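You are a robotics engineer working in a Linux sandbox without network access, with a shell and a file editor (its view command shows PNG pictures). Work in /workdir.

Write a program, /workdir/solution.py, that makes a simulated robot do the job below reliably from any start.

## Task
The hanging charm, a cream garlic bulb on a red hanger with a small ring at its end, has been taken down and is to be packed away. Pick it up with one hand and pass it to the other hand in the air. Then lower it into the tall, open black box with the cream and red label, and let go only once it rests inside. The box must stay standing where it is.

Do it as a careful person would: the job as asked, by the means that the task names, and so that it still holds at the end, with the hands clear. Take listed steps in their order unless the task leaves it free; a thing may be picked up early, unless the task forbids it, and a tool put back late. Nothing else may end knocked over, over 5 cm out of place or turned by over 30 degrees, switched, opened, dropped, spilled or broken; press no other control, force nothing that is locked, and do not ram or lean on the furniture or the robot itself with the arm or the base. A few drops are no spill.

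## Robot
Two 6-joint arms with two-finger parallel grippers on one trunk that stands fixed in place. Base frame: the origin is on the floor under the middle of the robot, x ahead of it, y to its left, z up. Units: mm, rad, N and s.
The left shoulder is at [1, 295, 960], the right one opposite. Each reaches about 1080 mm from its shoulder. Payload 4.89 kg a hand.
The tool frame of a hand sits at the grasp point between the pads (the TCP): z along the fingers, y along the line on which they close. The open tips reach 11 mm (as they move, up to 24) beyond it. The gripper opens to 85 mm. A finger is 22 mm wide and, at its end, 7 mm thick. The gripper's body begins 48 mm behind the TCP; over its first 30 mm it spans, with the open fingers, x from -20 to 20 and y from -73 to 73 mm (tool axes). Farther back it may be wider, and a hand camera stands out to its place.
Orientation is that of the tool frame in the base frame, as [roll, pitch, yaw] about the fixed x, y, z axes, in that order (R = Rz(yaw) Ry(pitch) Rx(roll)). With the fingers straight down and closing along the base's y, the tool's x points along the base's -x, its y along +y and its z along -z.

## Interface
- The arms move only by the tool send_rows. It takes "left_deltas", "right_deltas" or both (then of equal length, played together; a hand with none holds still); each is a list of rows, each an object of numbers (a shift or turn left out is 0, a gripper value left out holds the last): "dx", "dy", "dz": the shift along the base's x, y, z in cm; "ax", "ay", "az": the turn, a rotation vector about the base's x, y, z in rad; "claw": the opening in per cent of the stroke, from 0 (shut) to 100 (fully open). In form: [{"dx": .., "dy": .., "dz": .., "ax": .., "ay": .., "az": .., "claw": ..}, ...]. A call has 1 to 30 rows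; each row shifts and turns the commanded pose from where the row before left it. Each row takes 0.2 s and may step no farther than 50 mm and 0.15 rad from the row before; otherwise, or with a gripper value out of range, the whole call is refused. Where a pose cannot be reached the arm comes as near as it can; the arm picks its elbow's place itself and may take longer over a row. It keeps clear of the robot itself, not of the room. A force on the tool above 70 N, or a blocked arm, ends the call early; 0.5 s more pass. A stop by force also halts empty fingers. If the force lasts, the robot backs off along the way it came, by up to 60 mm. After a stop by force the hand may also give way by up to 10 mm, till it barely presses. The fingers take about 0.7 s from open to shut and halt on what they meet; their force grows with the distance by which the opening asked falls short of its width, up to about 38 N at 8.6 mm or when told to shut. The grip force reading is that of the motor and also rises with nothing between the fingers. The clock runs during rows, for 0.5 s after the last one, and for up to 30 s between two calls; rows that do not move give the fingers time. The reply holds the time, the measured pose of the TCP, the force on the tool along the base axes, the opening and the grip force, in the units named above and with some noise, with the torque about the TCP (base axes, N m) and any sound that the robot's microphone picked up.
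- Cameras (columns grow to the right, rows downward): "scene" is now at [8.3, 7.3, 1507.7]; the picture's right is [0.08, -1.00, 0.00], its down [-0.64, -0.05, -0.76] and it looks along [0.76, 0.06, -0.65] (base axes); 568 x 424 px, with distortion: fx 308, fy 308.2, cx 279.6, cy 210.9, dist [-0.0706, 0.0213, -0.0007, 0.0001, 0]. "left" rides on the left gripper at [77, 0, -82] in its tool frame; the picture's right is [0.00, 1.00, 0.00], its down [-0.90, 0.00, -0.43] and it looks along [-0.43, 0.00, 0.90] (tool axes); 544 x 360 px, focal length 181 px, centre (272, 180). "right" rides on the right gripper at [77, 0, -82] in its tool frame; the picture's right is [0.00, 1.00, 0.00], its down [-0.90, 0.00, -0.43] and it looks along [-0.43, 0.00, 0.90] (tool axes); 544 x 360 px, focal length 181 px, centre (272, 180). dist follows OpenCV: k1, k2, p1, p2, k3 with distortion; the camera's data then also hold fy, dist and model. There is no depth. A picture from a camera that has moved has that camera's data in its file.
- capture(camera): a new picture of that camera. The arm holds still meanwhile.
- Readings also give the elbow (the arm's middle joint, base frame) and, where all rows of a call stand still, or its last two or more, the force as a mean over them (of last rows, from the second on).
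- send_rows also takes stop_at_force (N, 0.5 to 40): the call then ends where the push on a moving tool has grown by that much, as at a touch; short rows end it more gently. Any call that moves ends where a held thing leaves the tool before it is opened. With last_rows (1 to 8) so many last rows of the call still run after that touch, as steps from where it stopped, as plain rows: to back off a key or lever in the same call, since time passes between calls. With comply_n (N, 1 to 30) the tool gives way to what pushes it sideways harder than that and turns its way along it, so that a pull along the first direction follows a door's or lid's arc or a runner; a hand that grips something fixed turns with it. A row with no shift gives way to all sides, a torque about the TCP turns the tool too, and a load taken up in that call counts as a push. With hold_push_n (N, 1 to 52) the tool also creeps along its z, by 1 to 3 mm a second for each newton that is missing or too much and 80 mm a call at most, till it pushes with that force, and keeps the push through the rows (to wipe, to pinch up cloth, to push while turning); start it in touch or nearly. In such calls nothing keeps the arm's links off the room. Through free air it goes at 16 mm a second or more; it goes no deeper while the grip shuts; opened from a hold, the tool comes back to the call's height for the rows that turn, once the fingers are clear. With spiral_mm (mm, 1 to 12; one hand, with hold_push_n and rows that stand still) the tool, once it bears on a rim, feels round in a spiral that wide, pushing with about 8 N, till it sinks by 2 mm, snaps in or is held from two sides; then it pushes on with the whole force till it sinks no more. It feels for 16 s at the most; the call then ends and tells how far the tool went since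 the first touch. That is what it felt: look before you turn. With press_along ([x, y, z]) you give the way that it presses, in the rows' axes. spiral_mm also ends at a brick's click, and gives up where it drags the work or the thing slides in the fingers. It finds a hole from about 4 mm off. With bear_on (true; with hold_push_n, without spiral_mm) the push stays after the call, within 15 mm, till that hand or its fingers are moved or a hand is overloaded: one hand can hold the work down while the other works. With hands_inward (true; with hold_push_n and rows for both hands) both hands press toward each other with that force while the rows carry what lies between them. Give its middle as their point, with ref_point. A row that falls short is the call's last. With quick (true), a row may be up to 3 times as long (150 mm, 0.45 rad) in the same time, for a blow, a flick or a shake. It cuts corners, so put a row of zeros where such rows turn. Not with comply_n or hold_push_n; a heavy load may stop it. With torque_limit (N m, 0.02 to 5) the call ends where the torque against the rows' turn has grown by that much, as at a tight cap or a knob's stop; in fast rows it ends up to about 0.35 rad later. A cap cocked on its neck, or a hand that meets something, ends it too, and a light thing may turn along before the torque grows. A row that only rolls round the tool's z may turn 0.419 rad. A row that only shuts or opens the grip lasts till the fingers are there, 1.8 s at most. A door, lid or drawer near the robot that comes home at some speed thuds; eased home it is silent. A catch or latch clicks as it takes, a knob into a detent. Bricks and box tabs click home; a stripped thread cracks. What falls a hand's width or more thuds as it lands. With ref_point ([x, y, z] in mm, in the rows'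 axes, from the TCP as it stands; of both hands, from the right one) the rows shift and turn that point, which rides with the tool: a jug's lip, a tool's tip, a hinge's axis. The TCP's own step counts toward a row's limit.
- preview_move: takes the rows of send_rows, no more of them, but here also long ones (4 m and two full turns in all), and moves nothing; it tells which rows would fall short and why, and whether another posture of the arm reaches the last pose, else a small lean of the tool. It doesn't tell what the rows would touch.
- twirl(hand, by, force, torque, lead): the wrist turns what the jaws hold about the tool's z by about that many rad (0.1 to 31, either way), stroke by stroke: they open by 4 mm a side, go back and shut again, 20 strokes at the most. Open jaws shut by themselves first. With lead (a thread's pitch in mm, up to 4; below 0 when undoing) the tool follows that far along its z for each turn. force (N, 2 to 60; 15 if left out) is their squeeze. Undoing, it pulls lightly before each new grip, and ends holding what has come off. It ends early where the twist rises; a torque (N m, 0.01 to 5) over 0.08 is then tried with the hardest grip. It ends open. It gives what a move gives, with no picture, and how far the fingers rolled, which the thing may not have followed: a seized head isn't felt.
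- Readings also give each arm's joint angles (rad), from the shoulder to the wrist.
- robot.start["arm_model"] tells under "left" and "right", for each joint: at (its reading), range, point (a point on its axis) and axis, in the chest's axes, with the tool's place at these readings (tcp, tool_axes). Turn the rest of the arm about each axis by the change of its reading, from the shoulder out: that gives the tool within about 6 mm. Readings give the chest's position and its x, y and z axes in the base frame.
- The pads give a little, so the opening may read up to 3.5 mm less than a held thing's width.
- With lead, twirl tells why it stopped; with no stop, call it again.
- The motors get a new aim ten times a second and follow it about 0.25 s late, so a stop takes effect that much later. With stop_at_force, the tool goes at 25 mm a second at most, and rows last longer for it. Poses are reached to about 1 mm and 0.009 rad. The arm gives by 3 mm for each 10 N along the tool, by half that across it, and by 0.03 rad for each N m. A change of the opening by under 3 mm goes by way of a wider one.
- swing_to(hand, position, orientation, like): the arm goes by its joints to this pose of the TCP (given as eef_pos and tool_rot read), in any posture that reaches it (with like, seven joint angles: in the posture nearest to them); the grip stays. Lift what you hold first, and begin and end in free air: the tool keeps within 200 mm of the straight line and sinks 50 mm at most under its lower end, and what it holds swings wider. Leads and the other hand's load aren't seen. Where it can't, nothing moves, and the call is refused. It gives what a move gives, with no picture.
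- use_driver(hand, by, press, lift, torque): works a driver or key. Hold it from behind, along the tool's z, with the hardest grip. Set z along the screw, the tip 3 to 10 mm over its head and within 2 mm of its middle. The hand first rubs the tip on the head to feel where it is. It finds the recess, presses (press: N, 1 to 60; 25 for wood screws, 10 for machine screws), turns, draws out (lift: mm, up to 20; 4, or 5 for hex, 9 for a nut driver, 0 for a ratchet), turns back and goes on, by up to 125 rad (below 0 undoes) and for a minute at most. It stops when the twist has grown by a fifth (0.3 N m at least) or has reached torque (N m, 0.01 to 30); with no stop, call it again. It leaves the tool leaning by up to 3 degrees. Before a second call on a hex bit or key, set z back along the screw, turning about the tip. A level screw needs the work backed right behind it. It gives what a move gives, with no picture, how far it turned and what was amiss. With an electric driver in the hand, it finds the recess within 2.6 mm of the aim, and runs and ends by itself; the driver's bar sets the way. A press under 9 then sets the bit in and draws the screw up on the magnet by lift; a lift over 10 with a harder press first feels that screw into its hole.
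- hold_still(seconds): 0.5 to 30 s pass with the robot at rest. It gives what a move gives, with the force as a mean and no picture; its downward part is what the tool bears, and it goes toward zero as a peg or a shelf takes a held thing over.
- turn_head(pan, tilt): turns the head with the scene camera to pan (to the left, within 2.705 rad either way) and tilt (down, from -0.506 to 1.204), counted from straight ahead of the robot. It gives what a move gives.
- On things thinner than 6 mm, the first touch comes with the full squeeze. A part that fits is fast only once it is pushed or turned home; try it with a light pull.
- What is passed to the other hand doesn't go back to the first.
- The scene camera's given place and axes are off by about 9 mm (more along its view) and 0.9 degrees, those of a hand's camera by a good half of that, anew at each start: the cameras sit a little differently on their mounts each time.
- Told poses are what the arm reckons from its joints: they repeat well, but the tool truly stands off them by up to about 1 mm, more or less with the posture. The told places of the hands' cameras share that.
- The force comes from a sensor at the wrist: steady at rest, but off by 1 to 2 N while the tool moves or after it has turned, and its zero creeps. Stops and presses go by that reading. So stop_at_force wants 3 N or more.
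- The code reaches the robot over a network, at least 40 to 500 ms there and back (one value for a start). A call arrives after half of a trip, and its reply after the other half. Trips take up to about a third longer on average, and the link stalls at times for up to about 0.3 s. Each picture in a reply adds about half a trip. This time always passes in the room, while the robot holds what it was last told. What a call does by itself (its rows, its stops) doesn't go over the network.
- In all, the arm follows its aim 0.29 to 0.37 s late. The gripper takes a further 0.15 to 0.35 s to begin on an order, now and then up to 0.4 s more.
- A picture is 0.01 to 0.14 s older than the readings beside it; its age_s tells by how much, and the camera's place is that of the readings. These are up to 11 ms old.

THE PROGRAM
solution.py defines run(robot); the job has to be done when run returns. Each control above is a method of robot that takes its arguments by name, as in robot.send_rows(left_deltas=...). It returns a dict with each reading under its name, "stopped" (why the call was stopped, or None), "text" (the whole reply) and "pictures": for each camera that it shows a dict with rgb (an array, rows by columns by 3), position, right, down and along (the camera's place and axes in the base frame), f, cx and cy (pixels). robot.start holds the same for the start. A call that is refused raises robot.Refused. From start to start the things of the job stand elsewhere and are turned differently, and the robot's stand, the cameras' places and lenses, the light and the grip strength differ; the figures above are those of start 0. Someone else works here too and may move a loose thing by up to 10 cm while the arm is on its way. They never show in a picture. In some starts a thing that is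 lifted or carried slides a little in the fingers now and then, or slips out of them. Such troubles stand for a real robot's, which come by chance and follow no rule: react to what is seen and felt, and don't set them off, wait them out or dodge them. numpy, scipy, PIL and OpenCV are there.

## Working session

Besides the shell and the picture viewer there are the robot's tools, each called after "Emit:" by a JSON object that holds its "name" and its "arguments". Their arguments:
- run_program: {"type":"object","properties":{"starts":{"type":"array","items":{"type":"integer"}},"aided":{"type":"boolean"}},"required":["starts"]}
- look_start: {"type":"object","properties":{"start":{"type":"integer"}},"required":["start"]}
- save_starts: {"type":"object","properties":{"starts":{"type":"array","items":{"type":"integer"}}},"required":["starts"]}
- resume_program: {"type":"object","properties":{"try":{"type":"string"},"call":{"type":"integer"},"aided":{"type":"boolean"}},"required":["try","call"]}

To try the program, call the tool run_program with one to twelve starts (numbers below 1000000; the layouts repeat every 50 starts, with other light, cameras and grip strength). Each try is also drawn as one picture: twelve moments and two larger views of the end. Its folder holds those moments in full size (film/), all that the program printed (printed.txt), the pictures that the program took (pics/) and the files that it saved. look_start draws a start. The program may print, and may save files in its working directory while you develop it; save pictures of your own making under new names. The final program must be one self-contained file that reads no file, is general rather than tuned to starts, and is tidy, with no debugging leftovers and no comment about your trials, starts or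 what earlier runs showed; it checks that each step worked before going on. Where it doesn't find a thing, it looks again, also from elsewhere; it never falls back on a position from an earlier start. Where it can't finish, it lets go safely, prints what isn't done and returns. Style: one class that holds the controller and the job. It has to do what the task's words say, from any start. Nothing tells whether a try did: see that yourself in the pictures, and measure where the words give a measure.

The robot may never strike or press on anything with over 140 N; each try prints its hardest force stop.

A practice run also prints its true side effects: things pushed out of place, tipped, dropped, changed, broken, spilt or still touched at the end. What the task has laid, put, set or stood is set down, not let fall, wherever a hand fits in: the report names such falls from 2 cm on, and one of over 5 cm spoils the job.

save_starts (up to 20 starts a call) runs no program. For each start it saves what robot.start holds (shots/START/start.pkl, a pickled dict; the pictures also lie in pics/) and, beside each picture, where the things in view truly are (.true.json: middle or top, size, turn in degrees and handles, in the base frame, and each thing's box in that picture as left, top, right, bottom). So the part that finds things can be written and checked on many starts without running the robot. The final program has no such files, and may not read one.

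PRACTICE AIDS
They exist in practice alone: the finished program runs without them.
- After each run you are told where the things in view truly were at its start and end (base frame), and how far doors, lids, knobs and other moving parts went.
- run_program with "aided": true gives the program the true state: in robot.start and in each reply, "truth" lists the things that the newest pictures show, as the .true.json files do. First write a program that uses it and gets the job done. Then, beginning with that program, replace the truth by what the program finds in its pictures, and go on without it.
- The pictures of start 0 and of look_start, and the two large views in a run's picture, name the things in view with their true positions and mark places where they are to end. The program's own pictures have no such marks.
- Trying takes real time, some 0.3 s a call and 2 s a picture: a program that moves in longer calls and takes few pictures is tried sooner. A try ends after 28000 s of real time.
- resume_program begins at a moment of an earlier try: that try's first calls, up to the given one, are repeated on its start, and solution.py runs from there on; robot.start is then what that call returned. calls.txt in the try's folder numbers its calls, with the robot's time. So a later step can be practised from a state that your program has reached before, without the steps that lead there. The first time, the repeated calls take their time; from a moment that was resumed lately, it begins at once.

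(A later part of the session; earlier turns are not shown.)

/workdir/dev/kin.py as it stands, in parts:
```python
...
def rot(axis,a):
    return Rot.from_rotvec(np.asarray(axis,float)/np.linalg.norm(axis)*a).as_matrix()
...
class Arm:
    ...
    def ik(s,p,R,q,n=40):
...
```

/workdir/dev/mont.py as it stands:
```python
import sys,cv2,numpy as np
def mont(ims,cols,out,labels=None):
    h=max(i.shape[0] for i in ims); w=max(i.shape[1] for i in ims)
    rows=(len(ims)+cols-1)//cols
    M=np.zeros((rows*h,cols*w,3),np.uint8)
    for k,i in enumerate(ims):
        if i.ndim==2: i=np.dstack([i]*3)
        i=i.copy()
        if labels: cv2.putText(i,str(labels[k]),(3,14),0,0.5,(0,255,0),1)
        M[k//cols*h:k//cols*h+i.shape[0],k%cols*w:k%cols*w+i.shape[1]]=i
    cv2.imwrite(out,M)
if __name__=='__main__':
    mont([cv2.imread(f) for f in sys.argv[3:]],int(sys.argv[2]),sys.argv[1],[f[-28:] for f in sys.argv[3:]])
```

```bash
cd /workdir; cat > dev/reach.py <<'E'
import sys; sys.path.insert(0,'dev')
from kin import *
st=pickle.load(open('shots/0/start.pkl','rb'))
DOWN=np.diag([-1.,1,-1])
def ori(az,lean,yaw=0):
    return rot([np.sin(az),-np.cos(az),0],lean)@rot([0,0,1],yaw)@DOWN
for h,pts in(('left',[(890,140,965),(940,92,965),(1020,40,965),(890,96,1100)]),('right',[(918,-82,1050),(918,-82,1200),(879,2,1050),(1000,-30,1200),(860,-250,1200)])):
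    a=Arm(st,h)
    for p in pts:
        print(h,p)
        for lean in(0,10,20,30,45,60,75):
            s=''
            for az in(-100,-80,-60,-40,-20,0,20,40,60,80,100):
                q,ok=a.ik(np.array(p,float),ori(np.radians(az),np.radians(lean)),a.q0)
                s+=f'{q[2]:5.2f}/{q[4]:4.1f} ' if ok else '     -     '
            print('  ',f'{lean:2d}',s)
E
python3 dev/reach.py
```

```text
left (890, 140, 965)
    0  0.35/ 1.6  0.35/ 1.6  0.35/ 1.6  0.35/ 1.6  0.35/ 1.6  0.35/ 1.6  0.35/ 1.6  0.35/ 1.6  0.35/ 1.6  0.35/ 1.6  0.35/ 1.6 
   10  0.43/ 1.4  0.58/ 1.4  0.68/ 1.4  0.74/ 1.5  0.76/ 1.5  0.74/ 1.6  0.69/ 1.7  0.60/ 1.7  0.47/ 1.7  0.25/ 1.7      -     
   20  0.49/ 1.2  0.74/ 1.2  0.89/ 1.3  0.98/ 1.4  1.01/ 1.5  0.98/ 1.6  0.91/ 1.8  0.77/ 1.9  0.56/ 1.9  0.04/ 1.9      -     
   30  0.53/ 1.1  0.86/ 1.1  1.05/ 1.1  1.16/ 1.3  1.19/ 1.5  1.16/ 1.7  1.06/ 1.9  0.90/ 2.0  0.63/ 2.1      -          -     
   45  0.58/ 0.8  1.00/ 0.8  1.23/ 0.9  1.35/ 1.1  1.38/ 1.4  1.34/ 1.7  1.22/ 2.0  1.03/ 2.2  0.71/ 2.3      -          -     
   60  0.57/ 0.6  1.11/ 0.5  1.33/ 0.7  1.44/ 1.0  1.48/ 1.4  1.43/ 1.8  1.29/ 2.1  1.08/ 2.4  0.76/ 2.6      -          -     
   75  0.37/ 0.4  1.16/ 0.3  1.30/ 0.5  1.43/ 0.9  1.49/ 1.3  1.42/ 1.8  1.25/ 2.2  1.00/ 2.6  0.78/ 2.9      -          -     
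left (940, 92, 965)
    0      -          -          -          -          -          -          -          -          -          -          -     
   10      -          -          -          -          -          -          -          -          -          -          -     
   20      -          -      0.44/ 1.3  0.59/ 1.4  0.63/ 1.5  0.58/ 1.7  0.43/ 1.8      -          -          -          -     
   30      -      0.41/ 1.1  0.71/ 1.2  0.85/ 1.3  0.88/ 1.5  0.83/ 1.7  0.69/ 1.9  0.39/ 2.0      -          -          -     
   45      -      0.66/ 0.8  0.95/ 0.9  1.08/ 1.2  1.12/ 1.5  1.06/ 1.8  0.90/ 2.0  0.62/ 2.2      -          -          -     
   60      -      0.80/ 0.5  1.06/ 0.7  1.19/ 1.0  1.23/ 1.4  1.16/ 1.8  0.98/ 2.2  0.70/ 2.5      -          -          -     
   75      -      0.85/ 0.3  1.02/ 0.6  1.18/ 1.0  1.23/ 1.4  1.15/ 1.8  0.93/ 2.3  0.57/ 2.6      -          -          -     
left (1020, 40, 965)
    0      -          -          -          -          -          -          -          -          -          -          -     
   10      -          -          -          -          -          -          -          -          -          -          -     
   20      -          -          -          -          -          -          -          -          -          -          -     
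   30      -          -          -          -          -          -          -          -          -          -          -     
   45      -          -          -      0.48/ 1.2  0.54/ 1.5  0.41/ 1.8      -          -          -          -          -     
   60      -          -      0.43/ 0.8  0.68/ 1.1  0.73/ 1.5  0.61/ 1.8  0.07/ 2.2      -          -          -          -     
   75      -          -      0.31/ 0.6  0.66/ 1.0  0.74/ 1.4  0.59/ 1.9      -          -          -          -          -     
left (890, 96, 1100)
    0      -          -          -          -          -          -          -          -          -          -          -     
   10      -          -          -          -          -          -          -          -          -          -          -     
   20      -          -      0.43/ 1.3  0.58/ 1.4  0.62/ 1.5  0.57/ 1.7  0.42/ 1.8      -          -          -          -     
   30      -      0.43/ 1.1  0.73/ 1.2  0.87/ 1.3  0.90/ 1.5  0.85/ 1.7  0.71/ 1.9  0.41/ 2.0      -          -          -     
   45      -      0.73/ 0.8  1.01/ 0.9  1.14/ 1.2  1.18/ 1.5  1.12/ 1.8  0.96/ 2.0  0.69/ 2.2      -          -          -     
   60      -      0.92/ 0.5  1.17/ 0.7  1.30/ 1.0  1.34/ 1.4  1.27/ 1.8  1.10/ 2.2  0.83/ 2.5  0.18/ 2.6      -          -     
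   75      -      1.03/ 0.3  1.21/ 0.6  1.35/ 1.0  1.40/ 1.4  1.32/ 1.9  1.11/ 2.3  0.83/ 2.7  0.41/ 2.9      -          -     
right (918, -82, 1050)
    0      -          -          -          -          -          -          -          -          -          -          -     
   10      -          -          -          -          -          -          -          -          -          -          -     
   20      -          -          -          -      0.28/ 1.8  0.48/ 1.7  0.54/ 1.5  0.50/ 1.4  0.31/ 1.3      -          -     
   30      -          -          -      0.23/ 2.0  0.62/ 1.9  0.78/ 1.7  0.84/ 1.5  0.80/ 1.3  0.66/ 1.2  0.30/ 1.1      -     
   45      -          -          -      0.57/ 2.2  0.88/ 2.0  1.05/ 1.8  1.11/ 1.5  1.08/ 1.2  0.94/ 0.9  0.64/ 0.8      -     
   60      -          -          -      0.71/ 2.5  1.00/ 2.2  1.18/ 1.8  1.26/ 1.4  1.22/ 1.1  1.09/ 0.7  0.83/ 0.5      -     
   75      -          -          -      0.66/ 2.7  0.99/ 2.3  1.21/ 1.9  1.30/ 1.4  1.25/ 1.0  1.10/ 0.6  0.92/ 0.3      -     
right (918, -82, 1200)
    0      -          -          -          -          -          -          -          -          -          -          -     
   10      -          -          -          -          -          -          -          -          -          -          -     
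   20      -          -          -          -          -          -          -          -          -          -          -     
   30      -          -          -          -          -          -      0.28/ 1.5  0.12/ 1.3      -          -          -     
   45      -          -          -          -      0.49/ 2.0  0.73/ 1.8  0.82/ 1.5  0.77/ 1.2  0.56/ 0.9      -          -     
   60      -          -          -      0.27/ 2.5  0.76/ 2.2  0.98/ 1.8  1.06/ 1.4  1.02/ 1.1  0.85/ 0.7  0.43/ 0.5      -     
   75      -          -          -      0.40/ 2.7  0.84/ 2.3  1.08/ 1.9  1.17/ 1.4  1.12/ 1.0  0.95/ 0.6  0.69/ 0.3      -     
right (879, 2, 1050)
    0      -          -          -          -          -          -          -          -          -          -          -     
   10      -          -          -          -          -          -          -          -          -          -          -     
   20      -          -          -          -      0.16/ 1.8  0.45/ 1.7  0.54/ 1.6  0.53/ 1.4  0.40/ 1.3      -          -     
   30      -          -          -          -      0.56/ 1.9  0.75/ 1.8  0.84/ 1.6  0.83/ 1.4  0.72/ 1.2  0.46/ 1.1      -     
   45      -          -          -      0.43/ 2.3  0.82/ 2.1  1.01/ 1.9  1.10/ 1.6  1.10/ 1.3  1.00/ 1.0  0.76/ 0.8      -     
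   60      -          -          -      0.59/ 2.5  0.93/ 2.3  1.14/ 1.9  1.25/ 1.5  1.25/ 1.2  1.14/ 0.8  0.93/ 0.6  0.34/ 0.5 
   75      -          -          -      0.56/ 2.7  0.91/ 2.4  1.16/ 2.0  1.29/ 1.5  1.28/ 1.1  1.15/ 0.7  0.98/ 0.4  0.40/ 0.3 
right (1000, -30, 1200)
    0      -          -          -          -          -          -          -          -          -          -          -     
   10      -          -          -          -          -          -          -          -          -          -          -     
   20      -          -          -          -          -          -          -          -          -          -          -     
   30      -          -          -          -          -          -          -          -          -          -          -     
   45      -          -          -          -          -          -          -          -          -          -          -     
   60      -          -          -          -          -      0.19/ 1.9  0.46/ 1.5  0.37/ 1.1      -          -          -     
   75      -          -          -          -          -      0.46/ 1.9  0.65/ 1.5  0.57/ 1.0      -          -          -     
right (860, -250, 1200)
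    0      -          -          -          -          -          -          -          -          -          -          -     
   10      -          -          -          -      0.10/ 1.6  0.25/ 1.6  0.25/ 1.5  0.11/ 1.5      -          -          -     
   20      -          -          -      0.46/ 1.8  0.64/ 1.7  0.72/ 1.6  0.72/ 1.5  0.64/ 1.3  0.47/ 1.3      -          -     
   30      -          -      0.35/ 2.1  0.71/ 2.0  0.89/ 1.8  0.98/ 1.6  0.98/ 1.4  0.91/ 1.2  0.73/ 1.1  0.36/ 1.0      -     
   45      -          -      0.63/ 2.3  0.97/ 2.2  1.16/ 1.9  1.26/ 1.6  1.27/ 1.3  1.19/ 1.0  1.01/ 0.8  0.63/ 0.8      -     
   60      -          -      0.83/ 2.6  1.14/ 2.4  1.33/ 2.0  1.44/ 1.6  1.46/ 1.2  1.39/ 0.9  1.21/ 0.6  0.81/ 0.5      -     
   75      -          -      0.94/ 2.8  1.19/ 2.5  1.41/ 2.1  1.54/ 1.6  1.56/ 1.2  1.47/ 0.7  1.33/ 0.4  0.91/ 0.3      -     
```

```bash
cd /workdir; cat > dev/base.py <<'E'
import numpy as np, pickle, json
from scipy.spatial.transform import Rotation as Rot
DOWN=np.diag([-1.,1,-1])
def rot(axis,a): return Rot.from_rotvec(np.asarray(axis,float)/np.linalg.norm(axis)*a).as_matrix()
def ori(az,lean,yaw=0):
    az,lean,yaw=np.radians([az,lean,yaw])
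    return rot([np.sin(az),-np.cos(az),0],lean)@rot([0,0,1],yaw)@DOWN
class B:
    def __init__(s,robot):
        s.r=robot; s.last=robot.start; s.n=0
    def pose(s,h): return np.array(s.last[h+'_eef_pos'],float),Rot.from_euler('xyz',s.last[h+'_tool_rot']).as_matrix()
    def go(s,step=40,rs=0.13,claw={},extra={},**t):
        n=1;D={}
        for h,(p,R) in t.items():
            p0,R0=s.pose(h); d=np.array(p,float)-p0; w=Rot.from_matrix(R@R0.T).as_rotvec(); D[h]=(d,w)
            n=max(n,int(np.ceil(np.linalg.norm(d)/step)),int(np.ceil(np.linalg.norm(w)/rs)))
        k=n
        while k>0:
            m=min(k,30);k-=m
            a={}
            for h,(d,w) in D.items():
                row=dict(zip(('dx','dy','dz','ax','ay','az'),map(float,np.r_[d/10/n,w/n])))
                if h in claw: row['claw']=claw[h]
                a[h+'_deltas']=[row]*m
            s.last=s.r.send_rows(**a,**extra)
            if s.last['stopped']: print('STOP',s.last['stopped']); break
        for h,(p,R) in t.items():
            p0,R0=s.pose(h); print('go',h,np.round(p,1),'err',(p0-p).round(1),Rot.from_matrix(R@R0.T).magnitude().round(3),s.last[h+'_joint angles'],'F',s.last[h+'_wrist_force'],'w',s.last[h+'_width'],'t',s.last['time'],list(s.last.get('pictures',{})))
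    def claw(s,h,v):
        s.last=s.r.send_rows(**{h+'_deltas':[{'claw':v},{},{}]}); print('claw',h,v,s.last[h+'_width'],s.last[h+'_finger_force'],s.last[h+'_wrist_force'],s.last['time'])
    def cap(s,c,name=''):
        r=s.r.capture(camera=c); s.n+=1
        pickle.dump(dict(r,state={k:v for k,v in s.last.items() if k!='pictures'}),open(f'cap{s.n:02d}_{c}{name}.pkl','wb')); return r
def truth(r,name):
    for t in r['truth']:
        if t['name']==name: return t
E
cat dev/base.py > solution.py; cat >> solution.py <<'E'
def run(robot):
    b=B(robot); print(robot.start['truth'])
    c=np.array([830,96,955.]); bx=np.array([842,-81,1065.])
    b.go(left=([500,420,1300],DOWN),right=([500,-420,1300],DOWN))
    print(b.last['text'])
    b.last=robot.turn_head(pan=0,tilt=0.6); print(b.last['text'], list(b.last['pictures']))
    r=b.cap('scene'); print(r['text'],r.keys())
    b.go(left=(c+[-60,0,200],ori(-20,20,0))); b.cap('left')
    b.go(left=(c+[0,50,160],ori(-103,25,77))); b.cap('left'); b.cap('scene')
    b.go(left=(c+[0,50,80],ori(-103,25,77))); b.cap('left')
    b.go(left=(c+[11,47,30],ori(-103,40,77))); b.cap('left'); b.cap('scene')
    b.go(left=(c+[13,57,25],ori(-103,15,77))); b.cap('left')
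    b.go(left=(c+[0,0,25],ori(-103,0,77))); b.cap('left')
    b.go(left=(c+[0,0,120],ori(-103,0,77)))
    b.go(left=(c+[0,10,120],ori(-13,0,-13))); b.cap('left')
    b.go(left=(c+[50,-10,45],ori(-13,10,-13))); b.cap('left')
    b.go(left=(c+[0,10,150],ori(-13,10,-13)))
    b.go(left=([600,350,1250],DOWN))
    b.go(right=(bx+[-30,-10,130],ori(20,30,0))); b.cap('right')
    b.go(right=(bx+[-100,-10,130],ori(20,30,-90))); b.cap('right')
    b.go(right=(bx+[-50,-10,100],ori(20,45,-150))); b.cap('right'); b.cap('scene')
    b.go(right=(bx+[0,0,50],ori(20,45,-150))); b.cap('right')
    print(robot.preview_move(right_deltas=[{'dx':10},{'dx':30}])['text'])
E
```

```text
(no output)
```

Emit:
{"name": "run_program", "arguments": {"starts": [2], "aided": true}}

```text
start 2: the program crashed; ended at 3 s after 1 calls; force stops 0; side effects: none; picture: runs/002_start2/film.png
truly, at the start (base frame, mm): garlic charm middle [830.0, 96.0, 955.0], turned -167.0 degrees; recipe box middle [842.0, -81.0, 1002.0], turned 97.0 degrees
truly, at the end (base frame, mm): garlic charm middle [830.0, 96.0, 955.0], turned -167.0 degrees; recipe box middle [842.0, -81.0, 1002.0], turned 97.0 degrees
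[{'name': 'garlic charm', 'centre': [830.0, 96.0, 955.0], 'size': [46.0, 46.0, 142.0], 'yaw': -167.0, 'tilt': 96, 'foot_top_z': [915.0, 994.0]}, {'name': 'recipe box', 'centre': [842.0, -81.0, 1002.0], 'size': [85.0, 90.0, 125.0], 'yaw': 97.0, 'tilt': 0, 'foot_top_z': [940.0, 1065.0]}]
Traceback (most recent call last):
  File "solution.py", line 40, in run
    b.go(left=([500,420,1300],DOWN),right=([500,-420,1300],DOWN))
    ~~~~^^^^^^^^^^^^^^^^^^^^^^^^^^^^^^^^^^^^^^^^^^^^^^^^^^^^^^^^^
  File "solution.py", line 28, in go
    p0,R0=s.pose(h); print('go',h,np.round(p,1),'err',(p0-p).round(1),Rot.from_matrix(R@R0.T).magnitude().round(3),s.last[h+'_joint angles'],'F',s.last[h+'_wrist_force'],'w',s.last[h+'_width'],'t',s.last['time'],list(s.last.get('pictures',{})))
                                                                      ^^^^^^^^^^^^^^^^^^^^^^^^^^^^^^^^^^^^^^^^^
AttributeError: 'float' object has no attribute 'round'
```

```bash
cd /workdir; sed -i "s/Rot.from_matrix(R@R0.T).magnitude().round(3)/round(Rot.from_matrix(R@R0.T).magnitude(),3)/" solution.py dev/base.py
```

```text
(no output)
```

Emit:
{"name": "run_program", "arguments": {"starts": [2], "aided": true}}

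```text
start 2: the program ran to its end; ended at 50 s after 34 calls; force stops 0; side effects: none; picture: runs/003_start2/film.png
truly, at the start (base frame, mm): garlic charm middle [830.0, 96.0, 955.0], turned -167.0 degrees; recipe box middle [842.0, -81.0, 1002.0], turned 97.0 degrees
truly, at the end (base frame, mm): garlic charm middle [830.0, 96.0, 955.0], turned -167.0 degrees; recipe box middle [842.0, -81.0, 1002.0], turned 97.0 degrees; potato masher middle [1040.0, -120.0, 970.0], turned -86.0 degrees; utensil drawer middle [893.0, 57.0, 772.0], slid to 0.0 (shut 0.0, open 360.0); tuna chunk middle [1167.0, -192.0, 957.0], turned 126.0 degrees; tuna chunk middle [1159.0, -217.0, 957.0], turned -162.0 degrees; kitchen scale tare button middle [1034.0, 225.0, 959.0], slid to -0.0 (shut 0.0, open 2.0); opened tuna can middle [1180.0, -210.0, 960.0], turned -70.0 degrees; tuna chunk middle [1193.0, -192.0, 957.0], turned 54.0 degrees; tuna chunk middle [1180.0, -232.0, 957.0], turned -90.0 degrees; garlic ramekin middle [1200.0, 20.0, 958.0], turned -90.0 degrees; garlic clove middle [1200.0, 41.0, 951.0], turned -180.0 degrees; tuna chunk middle [1201.0, -217.0, 957.0], turned -18.0 degrees; garlic clove middle [1221.0, 20.0, 951.0], turned 90.0 degrees; bottle cap middle [1240.0, -120.0, 948.0], turned -90.0 degrees
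truly, parts that move: utensil drawer slides from 0 (shut) to 360 (open) mm: 0 at the start, 0 to 0 on the way, 0 at the end; kitchen scale tare button slides from 0 (shut) to 2 (open) mm: -0 at the start, -0 to -0 on the way, -0 at the end
 1.248, 1.155, 1.571, -0.311]
right_elbow: [24.0, -400.9, 1383.0]
chest position: [0.0, 0.2, 959.9]
chest axes: [[1.0, 0.0, 0.0], [0.0, 1.0, 0.0], [0.0, 0.0, 1.0]]
head pan, tilt: [-0.002, 0.602] []
taken dict_keys(['stopped', 'text', 'taken', 'truth', 'pictures'])
go left [ 770.   96. 1155.] err [-0.5  0.7 -0.3] 0.004 [0.244, 0.485, 0.0, 1.056, 1.89, 1.536, 0.251] F [-0.3, 0.4, 0.4] w 85.3 t 8.8 []
go left [ 830.  146. 1115.] err [-0.1 -1.5  0.1] 0.004 [0.052, 0.869, 0.0, 0.424, 1.211, 1.14, 1.375] F [0.6, -2.4, -0.2] w 85.3 t 13.6 []
go left [ 830.  146. 1035.] err [-0.2  0.   0.5] 0.004 [0.051, 0.815, 0.0, 0.726, 1.459, 1.14, 1.374] F [0.5, -3.0, -0.2] w 85.3 t 16.1 []
go left [841. 143. 985.] err [ 0.3  0.2 -0.4] 0.009 [-0.009, 0.881, 0.0, 0.792, 1.478, 0.901, 1.272] F [0.1, -3.2, 0.4] w 85.3 t 18.1 []
go left [843. 153. 980.] err [-0.3  0.3 -0.5] 0.008 [0.087, 0.85, 0.0, 0.784, 1.6, 1.306, 1.428] F [0.6, -2.1, -0.8] w 85.3 t 20.8 []
go left [830.  96. 980.] err [0.5 0.4 0.7] 0.005 [0.237, 0.902, 0.0, 0.672, 1.571, 1.574, 1.583] F [0.5, -1.1, -1.4] w 85.3 t 22.9 []
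go left [ 830.   96. 1075.] err [-0.9 -0.3  0.2] 0.006 [0.236, 0.96, 0.0, 0.318, 1.279, 1.566, 1.581] F [0.5, -1.2, -1.3] w 85.3 t 25.0 []
go left [ 830.  106. 1075.] err [ 0.7  0.2 -0.3] 0.004 [0.225, 0.946, 0.0, 0.347, 1.292, 1.569, -0.005] F [-0.1, -0.6, 0.0] w 85.3 t 28.6 []
go left [ 880.   86. 1000.] err [-0.1  0.  -0.6] 0.005 [0.237, 0.937, 0.0, 0.613, 1.726, 1.578, 0.01] F [0.1, 0.2, 0.4] w 85.3 t 30.8 []
go left [ 830.  106. 1105.] err [0.5 0.1 0.2] 0.008 [0.223, 0.757, 0.0, 0.667, 1.602, 1.564, -0.002] F [0.2, 0.1, 0.3] w 85.3 t 32.8 []
go left [ 600  350 1250] err [-1.5 -0.3  0.6] 0.003 [-0.12, 0.117, 0.0, 1.169, 1.288, 1.569, -0.122] F [0.5, -0.6, 0.2] w 85.3 t 35.8 []
go right [ 812.  -91. 1195.] err [0.3 0.6 0.3] 0.006 [0.234, 0.517, 0.0, 0.988, 2.023, 1.517, 0.251] F [0.4, -0.6, 0.4] w 85.3 t 39.3 []
go right [ 742.  -91. 1195.] err [0.4 0.7 0.8] 0.007 [0.257, 0.346, 0.0, 1.239, 2.112, 1.522, 1.84] F [0.1, -0.7, -4.9] w 85.3 t 43.4 []
go right [ 792.  -91. 1165.] err [-0.5 -0.3  0.2] 0.006 [0.229, 0.394, 0.0, 1.396, 2.571, 1.487, 2.885] F [-1.0, -0.9, -7.3] w 85.3 t 46.8 []
go right [ 842.  -81. 1115.] err [ 0.  -0.4 -0.7] 0.008 [0.223, 0.545, 0.0, 1.306, 2.63, 1.478, 2.873] F [-1.1, -1.1, -7.0] w 85.3 t 49.3 []
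right hand would fall short: row 2 (row 2: joint 3 at its end (1 is at the shoulder); short by 210.0 mm and 0.0 rad; no clear posture reaches the last pose from here)
```

```bash
cd /workdir; ls runs/003_start2 runs/003_start2/pics runs/003_start2/film; head -40 runs/003_start2/printed.txt; head runs/003_start2/calls.txt | cut -c1-200; python3 dev/mont.py view/m1.png 3 runs/003_start2/pics/*left.png runs/003_start2/pics/*right.png; python3 dev/mont.py view/m2.png 2 runs/003_start2/pics/*scene.png
```

```text
runs/003_start2:
calls.txt
cap01_scene.pkl
cap02_left.pkl
cap03_left.pkl
cap04_scene.pkl
cap05_left.pkl
cap06_left.pkl
cap07_scene.pkl
cap08_left.pkl
cap09_left.pkl
cap10_left.pkl
cap11_left.pkl
cap12_right.pkl
cap13_right.pkl
cap14_right.pkl
cap15_scene.pkl
cap16_right.pkl
film
film.png
pics
printed.txt
solution.py

runs/003_start2/film:
00_0s.png
01_4s.png
02_14s.png
03_14s.png
04_19s.png
05_25s.png
06_25s.png
07_31s.png
08_39s.png
09_47s.png
10_48s.png
11_50s.png

runs/003_start2/pics:
000_left.json
000_left.png
000_right.json
000_right.png
000_scene.json
000_scene.png
003_scene.json
003_scene.png
005_left.json
005_left.png
008_left.json
008_left.png
009_scene.json
009_scene.png
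011_left.json
011_left.png
013_left.json
013_left.png
014_scene.json
014_scene.png
016_left.json
016_left.png
018_left.json
018_left.png
022_left.json
022_left.png
025_left.json
025_left.png
030_right.json
030_right.png
032_right.json
032_right.png
035_right.json
035_right.png
036_scene.json
036_scene.png
038_right.json
038_right.png
[{'name': 'garlic charm', 'centre': [830.0, 96.0, 955.0], 'size': [46.0, 46.0, 142.0], 'yaw': -167.0, 'tilt': 96, 'foot_top_z': [915.0, 994.0]}, {'name': 'recipe box', 'centre': [842.0, -81.0, 1002.0], 'size': [85.0, 90.0, 125.0], 'yaw': 97.0, 'tilt': 0, 'foot_top_z': [940.0, 1065.0]}]
go left [ 500  420 1300] err [ 0.  -0.4  0.2] 0.004 [-0.311, -0.093, 0.0, 1.244, 1.152, 1.567, -0.311] F [0.5, -0.2, 0.4] w 85.3 t 2.6 []
go right [ 500 -420 1300] err [-0.3 -0.4  0.2] 0.003 [-0.312, -0.094, 0.0, 1.246, 1.154, 1.569, -0.314] F [0.1, 0.1, 0.6] w 85.3 t 2.6 []
time: 2.6
left_eef_pos: [500.0, 419.6, 1300.2]
left_tool_rot: [-3.138, 0.0, -3.141]
left_wrist_force: [0.5, -0.2, 0.4]
left_moment: [0.03, 0.05, -0.01]
left_width: 85.3
left_finger_force: 0.0
left_joint angles: [-0.311, -0.093, 0.0, 1.244, 1.152, 1.567, -0.311]
left_elbow: [24.9, 400.9, 1382.9]
right_eef_pos: [499.7, -420.4, 1300.2]
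right_tool_rot: [3.14, 0.002, -3.14]
right_wrist_force: [0.1, 0.1, 0.6]
right_moment: [-0.05, 0.03, 0.0]
right_width: 85.3
right_finger_force: 0.0
right_joint angles: [-0.312, -0.094, 0.0, 1.246, 1.154, 1.569, -0.314]
right_elbow: [24.0, -400.9, 1383.0]
left joints allow a turn about the tool's z of: [2.618, -3.316]
right joints allow a turn about the tool's z of: [3.316, -2.618]
chest position: [-0.1, 0.2, 959.9]
chest axes: [[1.0, 0.0, 0.0001], [0.0, 1.0, 0.0], [-0.0001, 0.0, 1.0]]
head pan, tilt: [0.122, 0.396]
time: 4.1
left_eef_pos: [500.0, 419.7, 1299.9]
left_tool_rot: [-3.141, 0.0, 3.141]
left_wrist_force: [0.5, -0.4, 0.0]
left_moment: [0.07, 0.06, 0.0]
left_width: 85.3
left_finger_force: 0.1
left_joint angles: [-0.309, -0.093, 0.0, 1.246, 1.154, 1.571, -0.309]
left_elbow: [24.9, 400.9, 1382.9]
right_eef_pos: [500.1, -420.3, 1299.9]
right_tool_rot: [-3.14, 0.002, -3.14]
right_wrist_force: [0.0, 0.4, 0.1]
right_moment: [-0.07, 0.0, -0.02]
right_width: 85.3
right_finger_force: 0.0
1 2.6 s send_rows
2 4.1 s turn_head
3 4.4 s capture
4 8.8 s send_rows
5 9.1 s capture
6 13.6 s send_rows
7 13.9 s capture
8 14.3 s capture
9 16.1 s send_rows
10 16.4 s capture
```

View /workdir/view/m1.png

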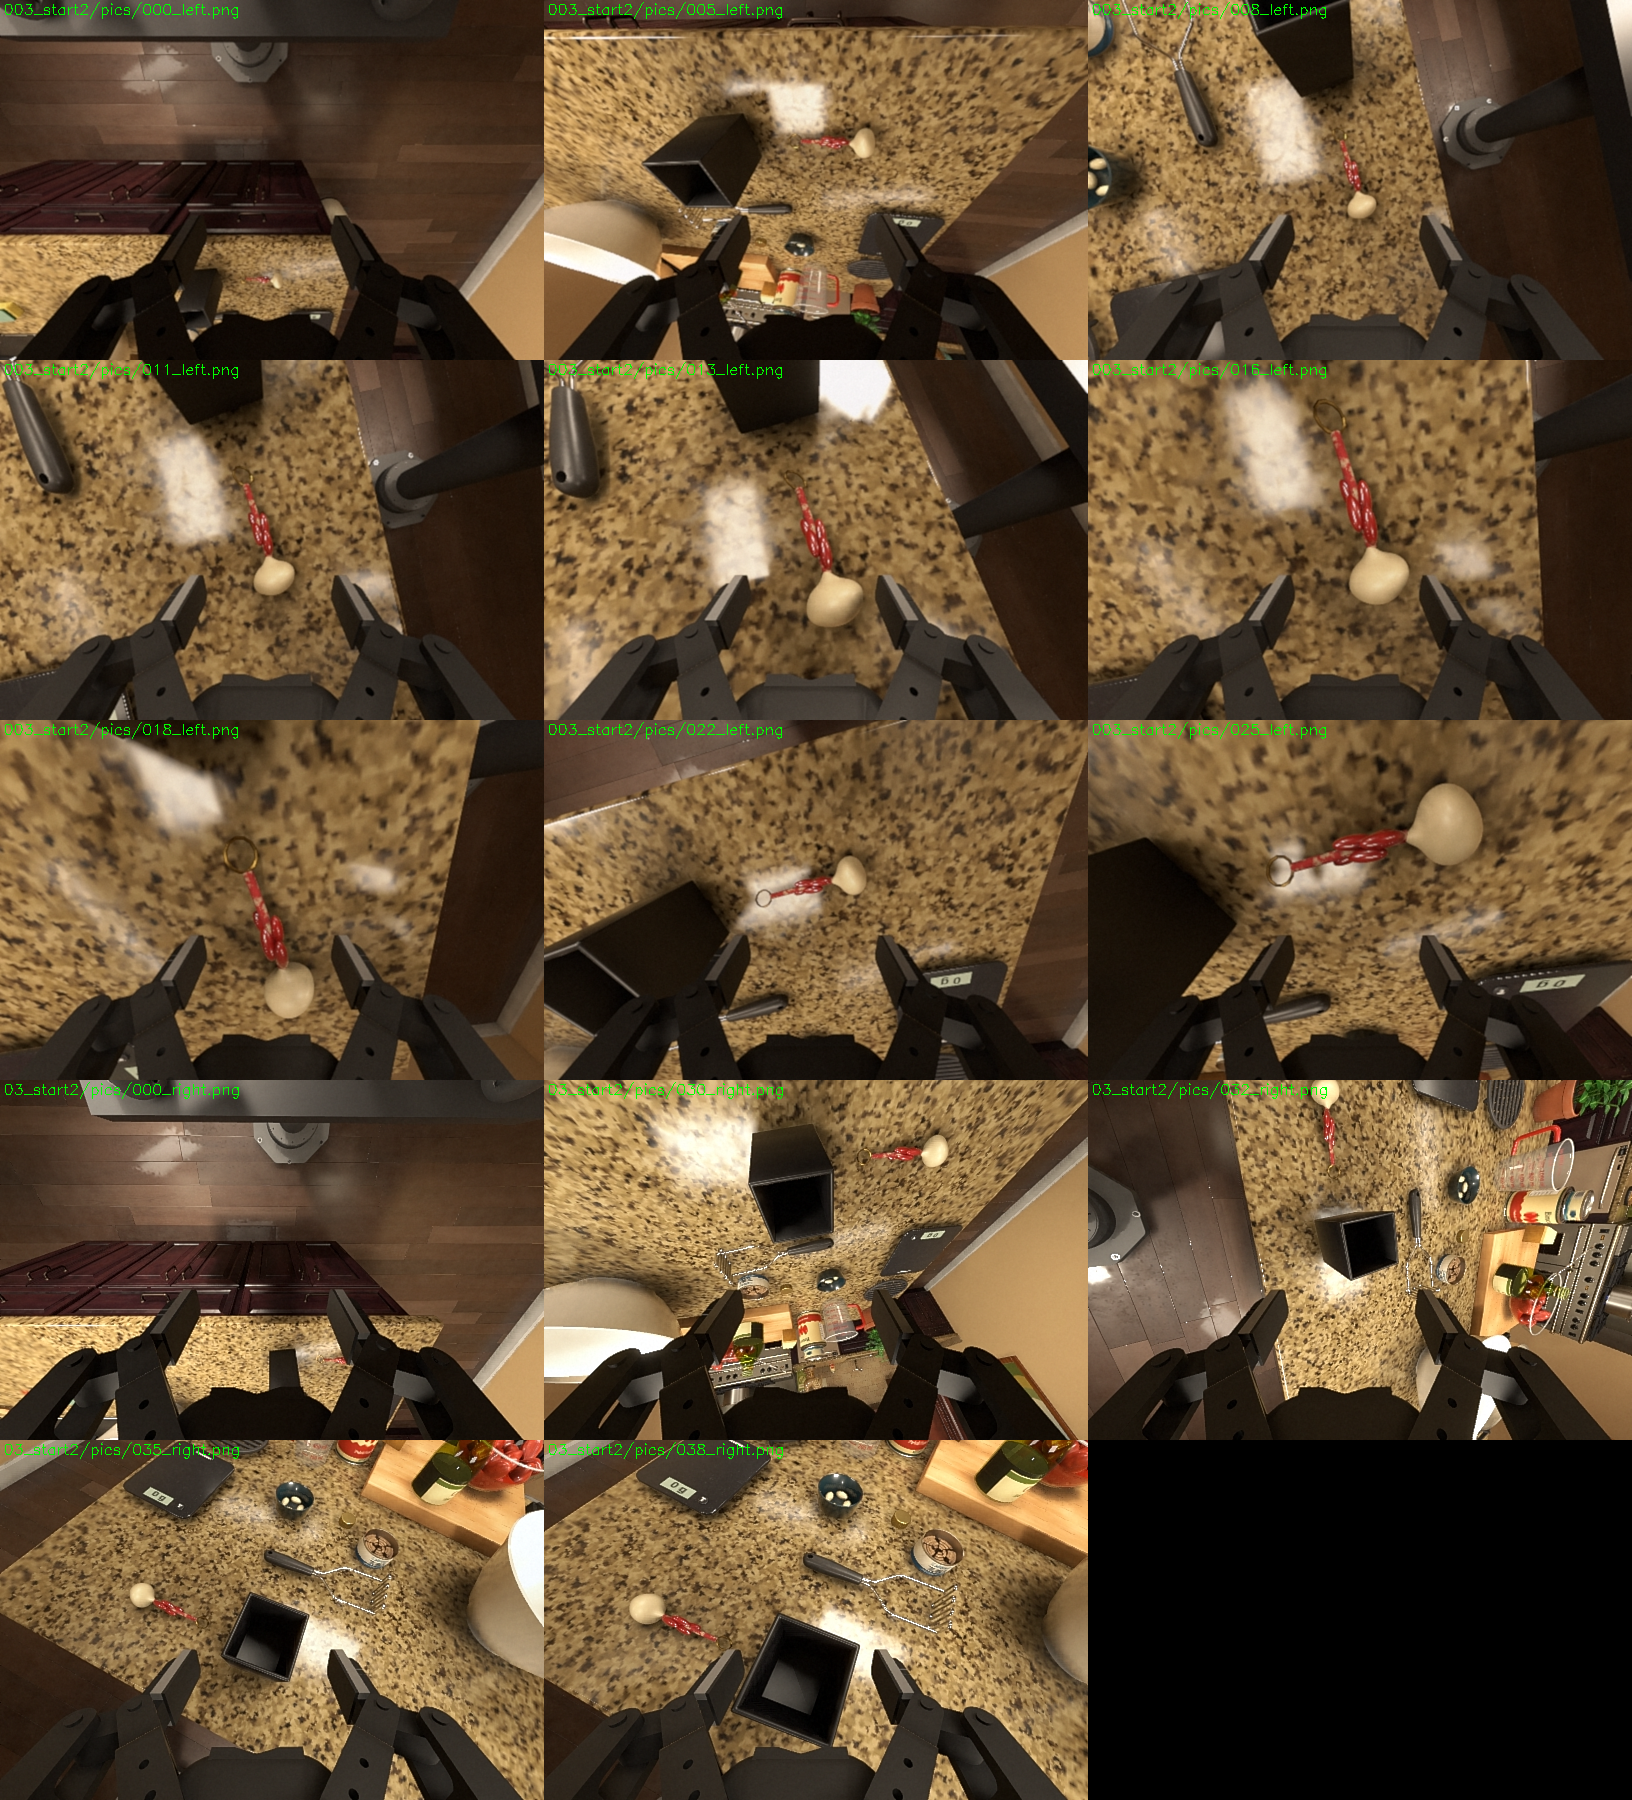

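View /workdir/runs/003_start2/film.png

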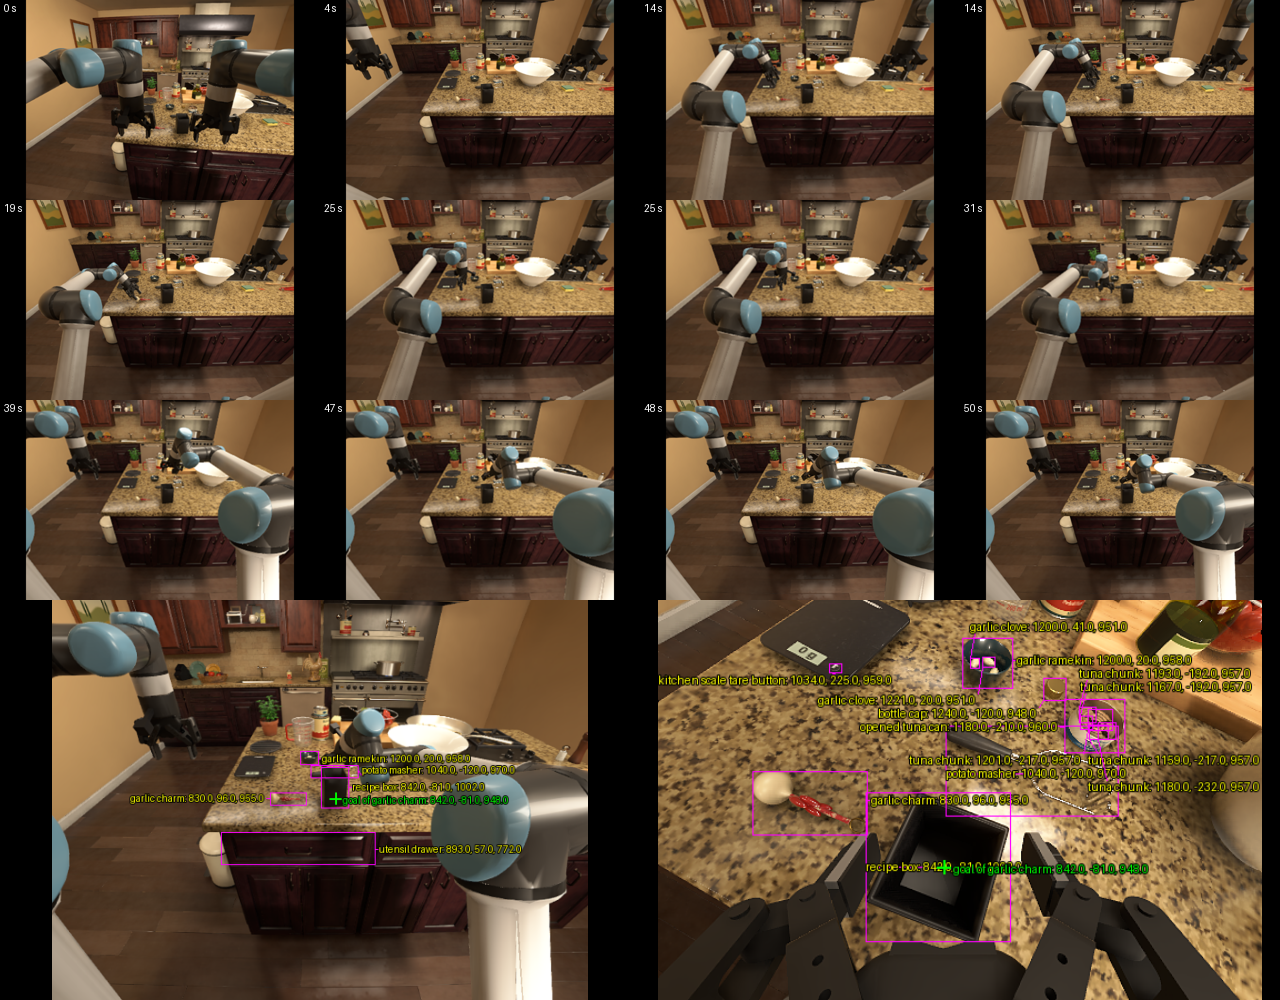

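```bash
cd /workdir; cat > dev/vis.py <<'E'
import numpy as np, cv2, pickle, json, glob, sys
from mont import mont
def load(f):
    if f.endswith('.pkl'):
        r=pickle.load(open(f,'rb')); return list(r['pictures'].values())[0]
    p=json.load(open(f[:-4]+'.json')); p={k:(np.array(v) if isinstance(v,list) else v) for k,v in p.items()}
    p['rgb']=cv2.imread(f)[:,:,::-1].copy(); return p
def proj(p,X):
    d=np.asarray(X,float)-p['position']; z=d@p['along']; x=d@p['right']/z; y=d@p['down']/z
    if 'dist' in p:
        k1,k2,p1,p2,k3=p['dist']; r=x*x+y*y; g=1+k1*r+k2*r*r+k3*r**3
        x,y=x*g+2*p1*x*y+p2*(r+2*x*x),y*g+p1*(r+2*y*y)+2*p2*x*y
    return np.stack([p['cx']+p['f']*x,p['cy']+p.get('fy',p['f'])*y],-1)
def ortho(p,o,u,v,w,h,s):
    U,V=np.meshgrid(np.arange(w)-w/2,np.arange(h)-h/2)
    X=np.array(o)+U[...,None]*np.array(u)*s+V[...,None]*np.array(v)*s
    m=proj(p,X).astype(np.float32)
    return cv2.remap(p['rgb'][:,:,::-1],m[...,0],m[...,1],cv2.INTER_CUBIC)
E
cd dev; python3 - <<'E'
from vis import *
ims=[]
for n in ('025_left','022_left','018_left','016_left','030_right','038_right'):
    p=load(f'../runs/003_start2/pics/{n}.png')
    im=ortho(p,[830,96,955],[0,-np.cos(.11),-np.sin(.11)],[-1,0,0],900,400,0.2)
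    for k in range(0,900,50): cv2.line(im,(k,0),(k,15),(255,255,255)); cv2.putText(im,str((k-450)//5),(k-8,28),0,.35,(255,255,255))
    cv2.line(im,(0,200),(900,200),(0,255,0))
    ims.append(im)
mont(ims,2,'../view/m1.png')
E
```

```text
(no output)
```

View /workdir/view/m1.png

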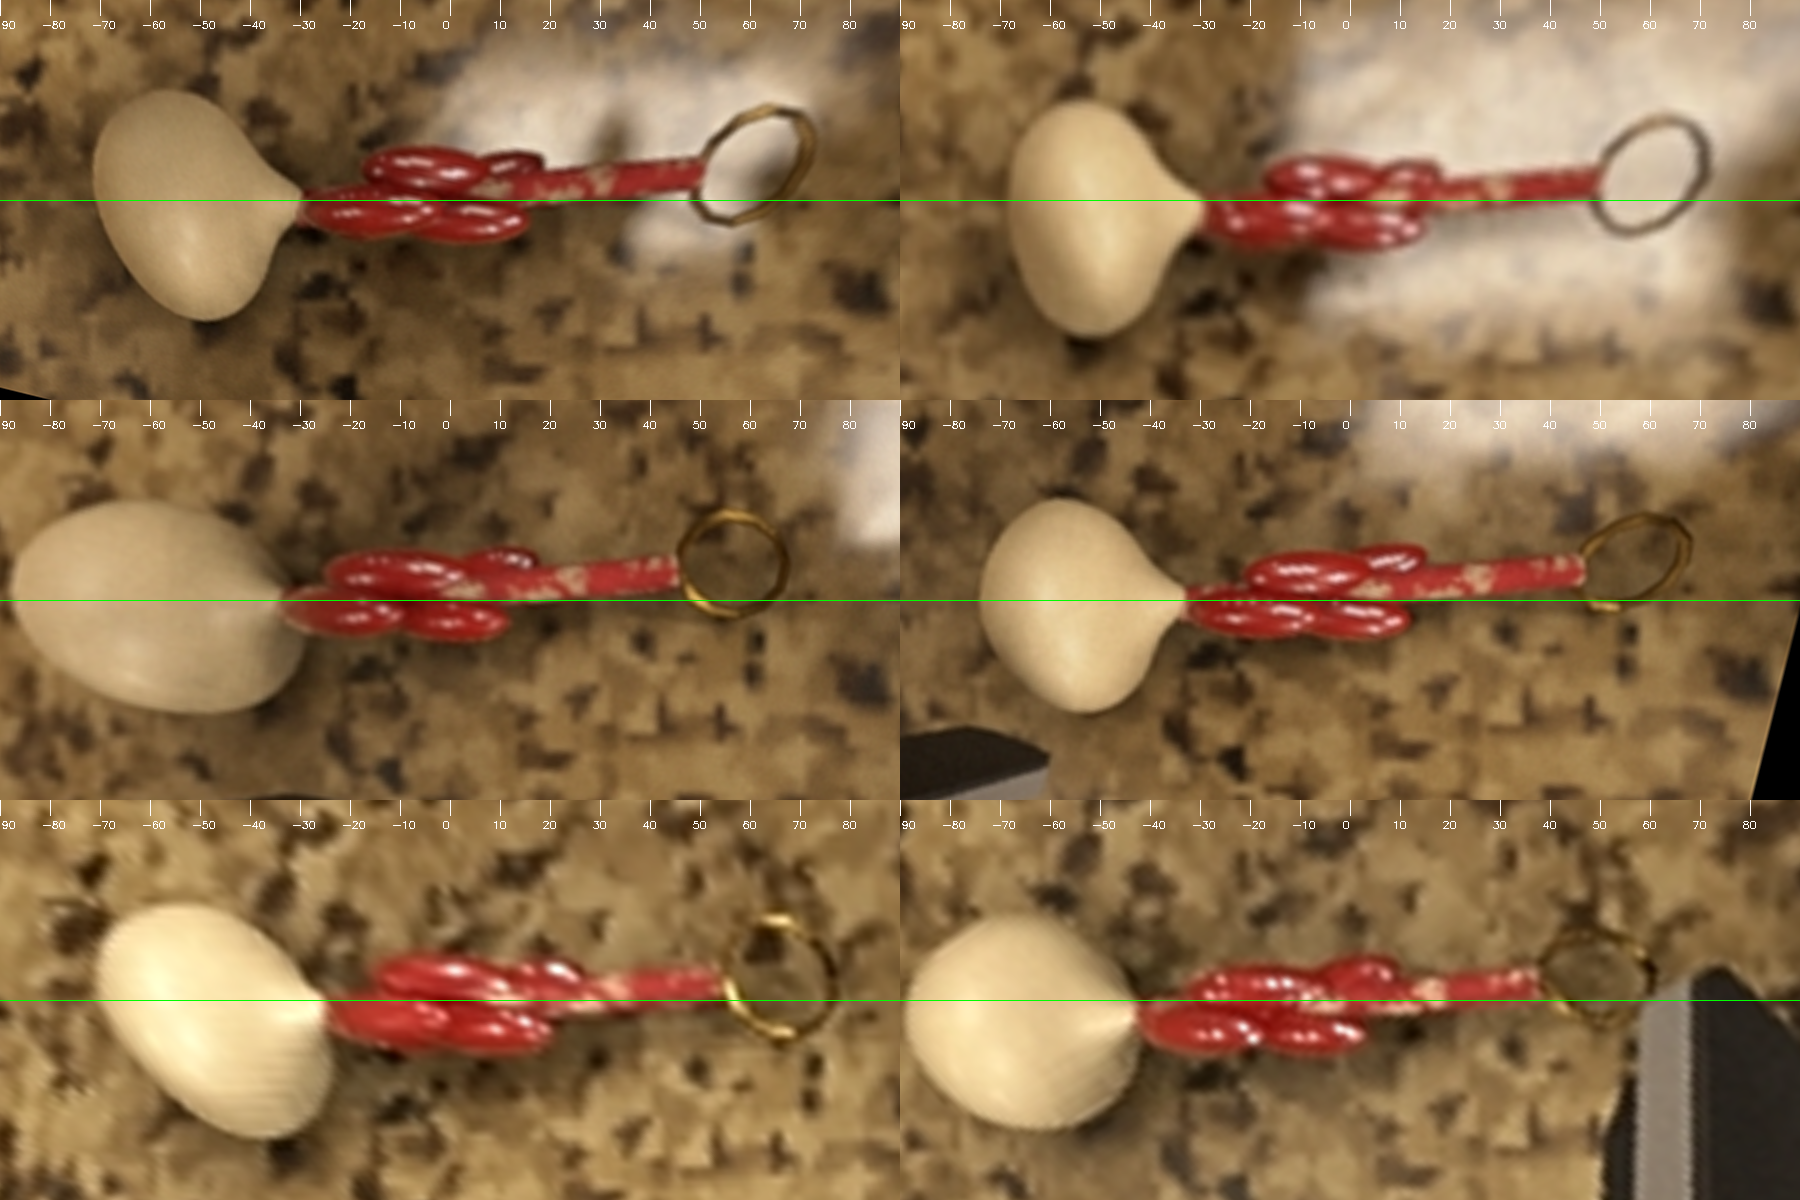

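```bash
cd /workdir; cat dev/base.py > solution.py; cat >> solution.py <<'E'
def unit(v): v=np.array(v,float); return v/np.linalg.norm(v)
def run(robot):
    b=B(robot)
    def tr(r): print('   truth',[(t['name'],t['centre'],t['yaw'],t['tilt']) for t in r['truth'] if t['name'] in('garlic charm','recipe box')])
    c=np.array([830,96,955.]); bx=np.array([842,-81,1065.])
    a=unit([0.052,-1,-0.105]); Bc=c-54*a
    RL=ori(-87,35,93); 
    b.go(left=(Bc+[0,50,150],RL),right=([600,-350,1250],DOWN),claw={'left':80})
    b.go(left=(Bc-60*RL[:,2],RL)); tr(b.cap('left'))
    b.go(left=(Bc-11*RL[:,2],RL),step=10); tr(b.cap('left'))
    b.claw('left',0); tr(b.cap('left'))
    p,R=b.pose('left'); aL=R.T@a; BL=R.T@(Bc-p)
    b.go(left=(p+[0,0,80],R),step=20); tr(b.cap('left'))
    H=np.array([830,110,1100.]); RL2=rot([0,1,0],-0.5)@rot([1,0,0],-0.3)@R
    a2=RL2@aL; print('a2',a2)
    u=unit(np.array([0.65,0,-0.75])-a2*(a2@[0.65,0,-0.75])); al=np.radians(60)
    z=-a2*np.cos(al)+u*np.sin(al); x=a2*np.sin(al)+u*np.cos(al); RR=np.c_[x,np.cross(z,x),z]
    G=H+a2*(103-17)
    b.go(left=(H-RL2@BL,RL2),right=(G-130*z,RR),step=25,rs=.08); tr(b.cap('left')); b.cap('right'); b.cap('scene')
    b.go(right=(G-60*z,RR),claw={'right':50}); b.cap('left'); b.cap('right')
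    b.go(right=(G-15*z,RR),step=10); tr(b.cap('left')); b.cap('right'); b.cap('scene')
    b.claw('right',0); print(b.last['left_wrist_force']); tr(b.cap('left')); b.cap('right')
    b.claw('left',85); print(b.last['right_width'])
    p,R=b.pose('left'); b.go(left=(p-50*R[:,2],R),step=15); tr(b.cap('left')); b.cap('right')
    b.go(left=([760,200,1150],ori(-60,55,0))); tr(b.cap('left'))
    az=7; RI=ori(az,38,az+180); e=np.array([np.cos(np.radians(az)),np.sin(np.radians(az)),0])
    aR=RR.T@a2; BR=np.array([0,0,15])-86*aR
    b.go(right=([840,0,1190],ori(20,38,130)),step=20,rs=.08)
    Bt=bx-12*e+[0,0,45]
    b.go(right=(Bt-RI@BR,RI),step=20,rs=.08); tr(b.cap('left')); b.cap('right'); b.cap('scene')
    b.go(right=(Bt-RI@BR-[0,0,70],RI),step=15); tr(b.cap('right'))
    b.go(right=(Bt-RI@BR-[0,0,130],RI),step=5,extra=dict(stop_at_force=4)); tr(b.cap('right'))
    b.go(right=(Bt-RI@BR-[0,0,155],RI),step=1,extra=dict(stop_at_force=3)); tr(b.cap('right')); b.cap('left'); print(b.last['text'])
    b.claw('right',22); tr(b.cap('right'))
    p,R=b.pose('right'); b.go(right=(p-30*R[:,2],R),step=4); tr(b.cap('right'))
    b.go(right=(p-30*R[:,2]+[0,0,60],R),step=15); tr(b.cap('right')); b.cap('left')
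E
```

```text
(no output)
```

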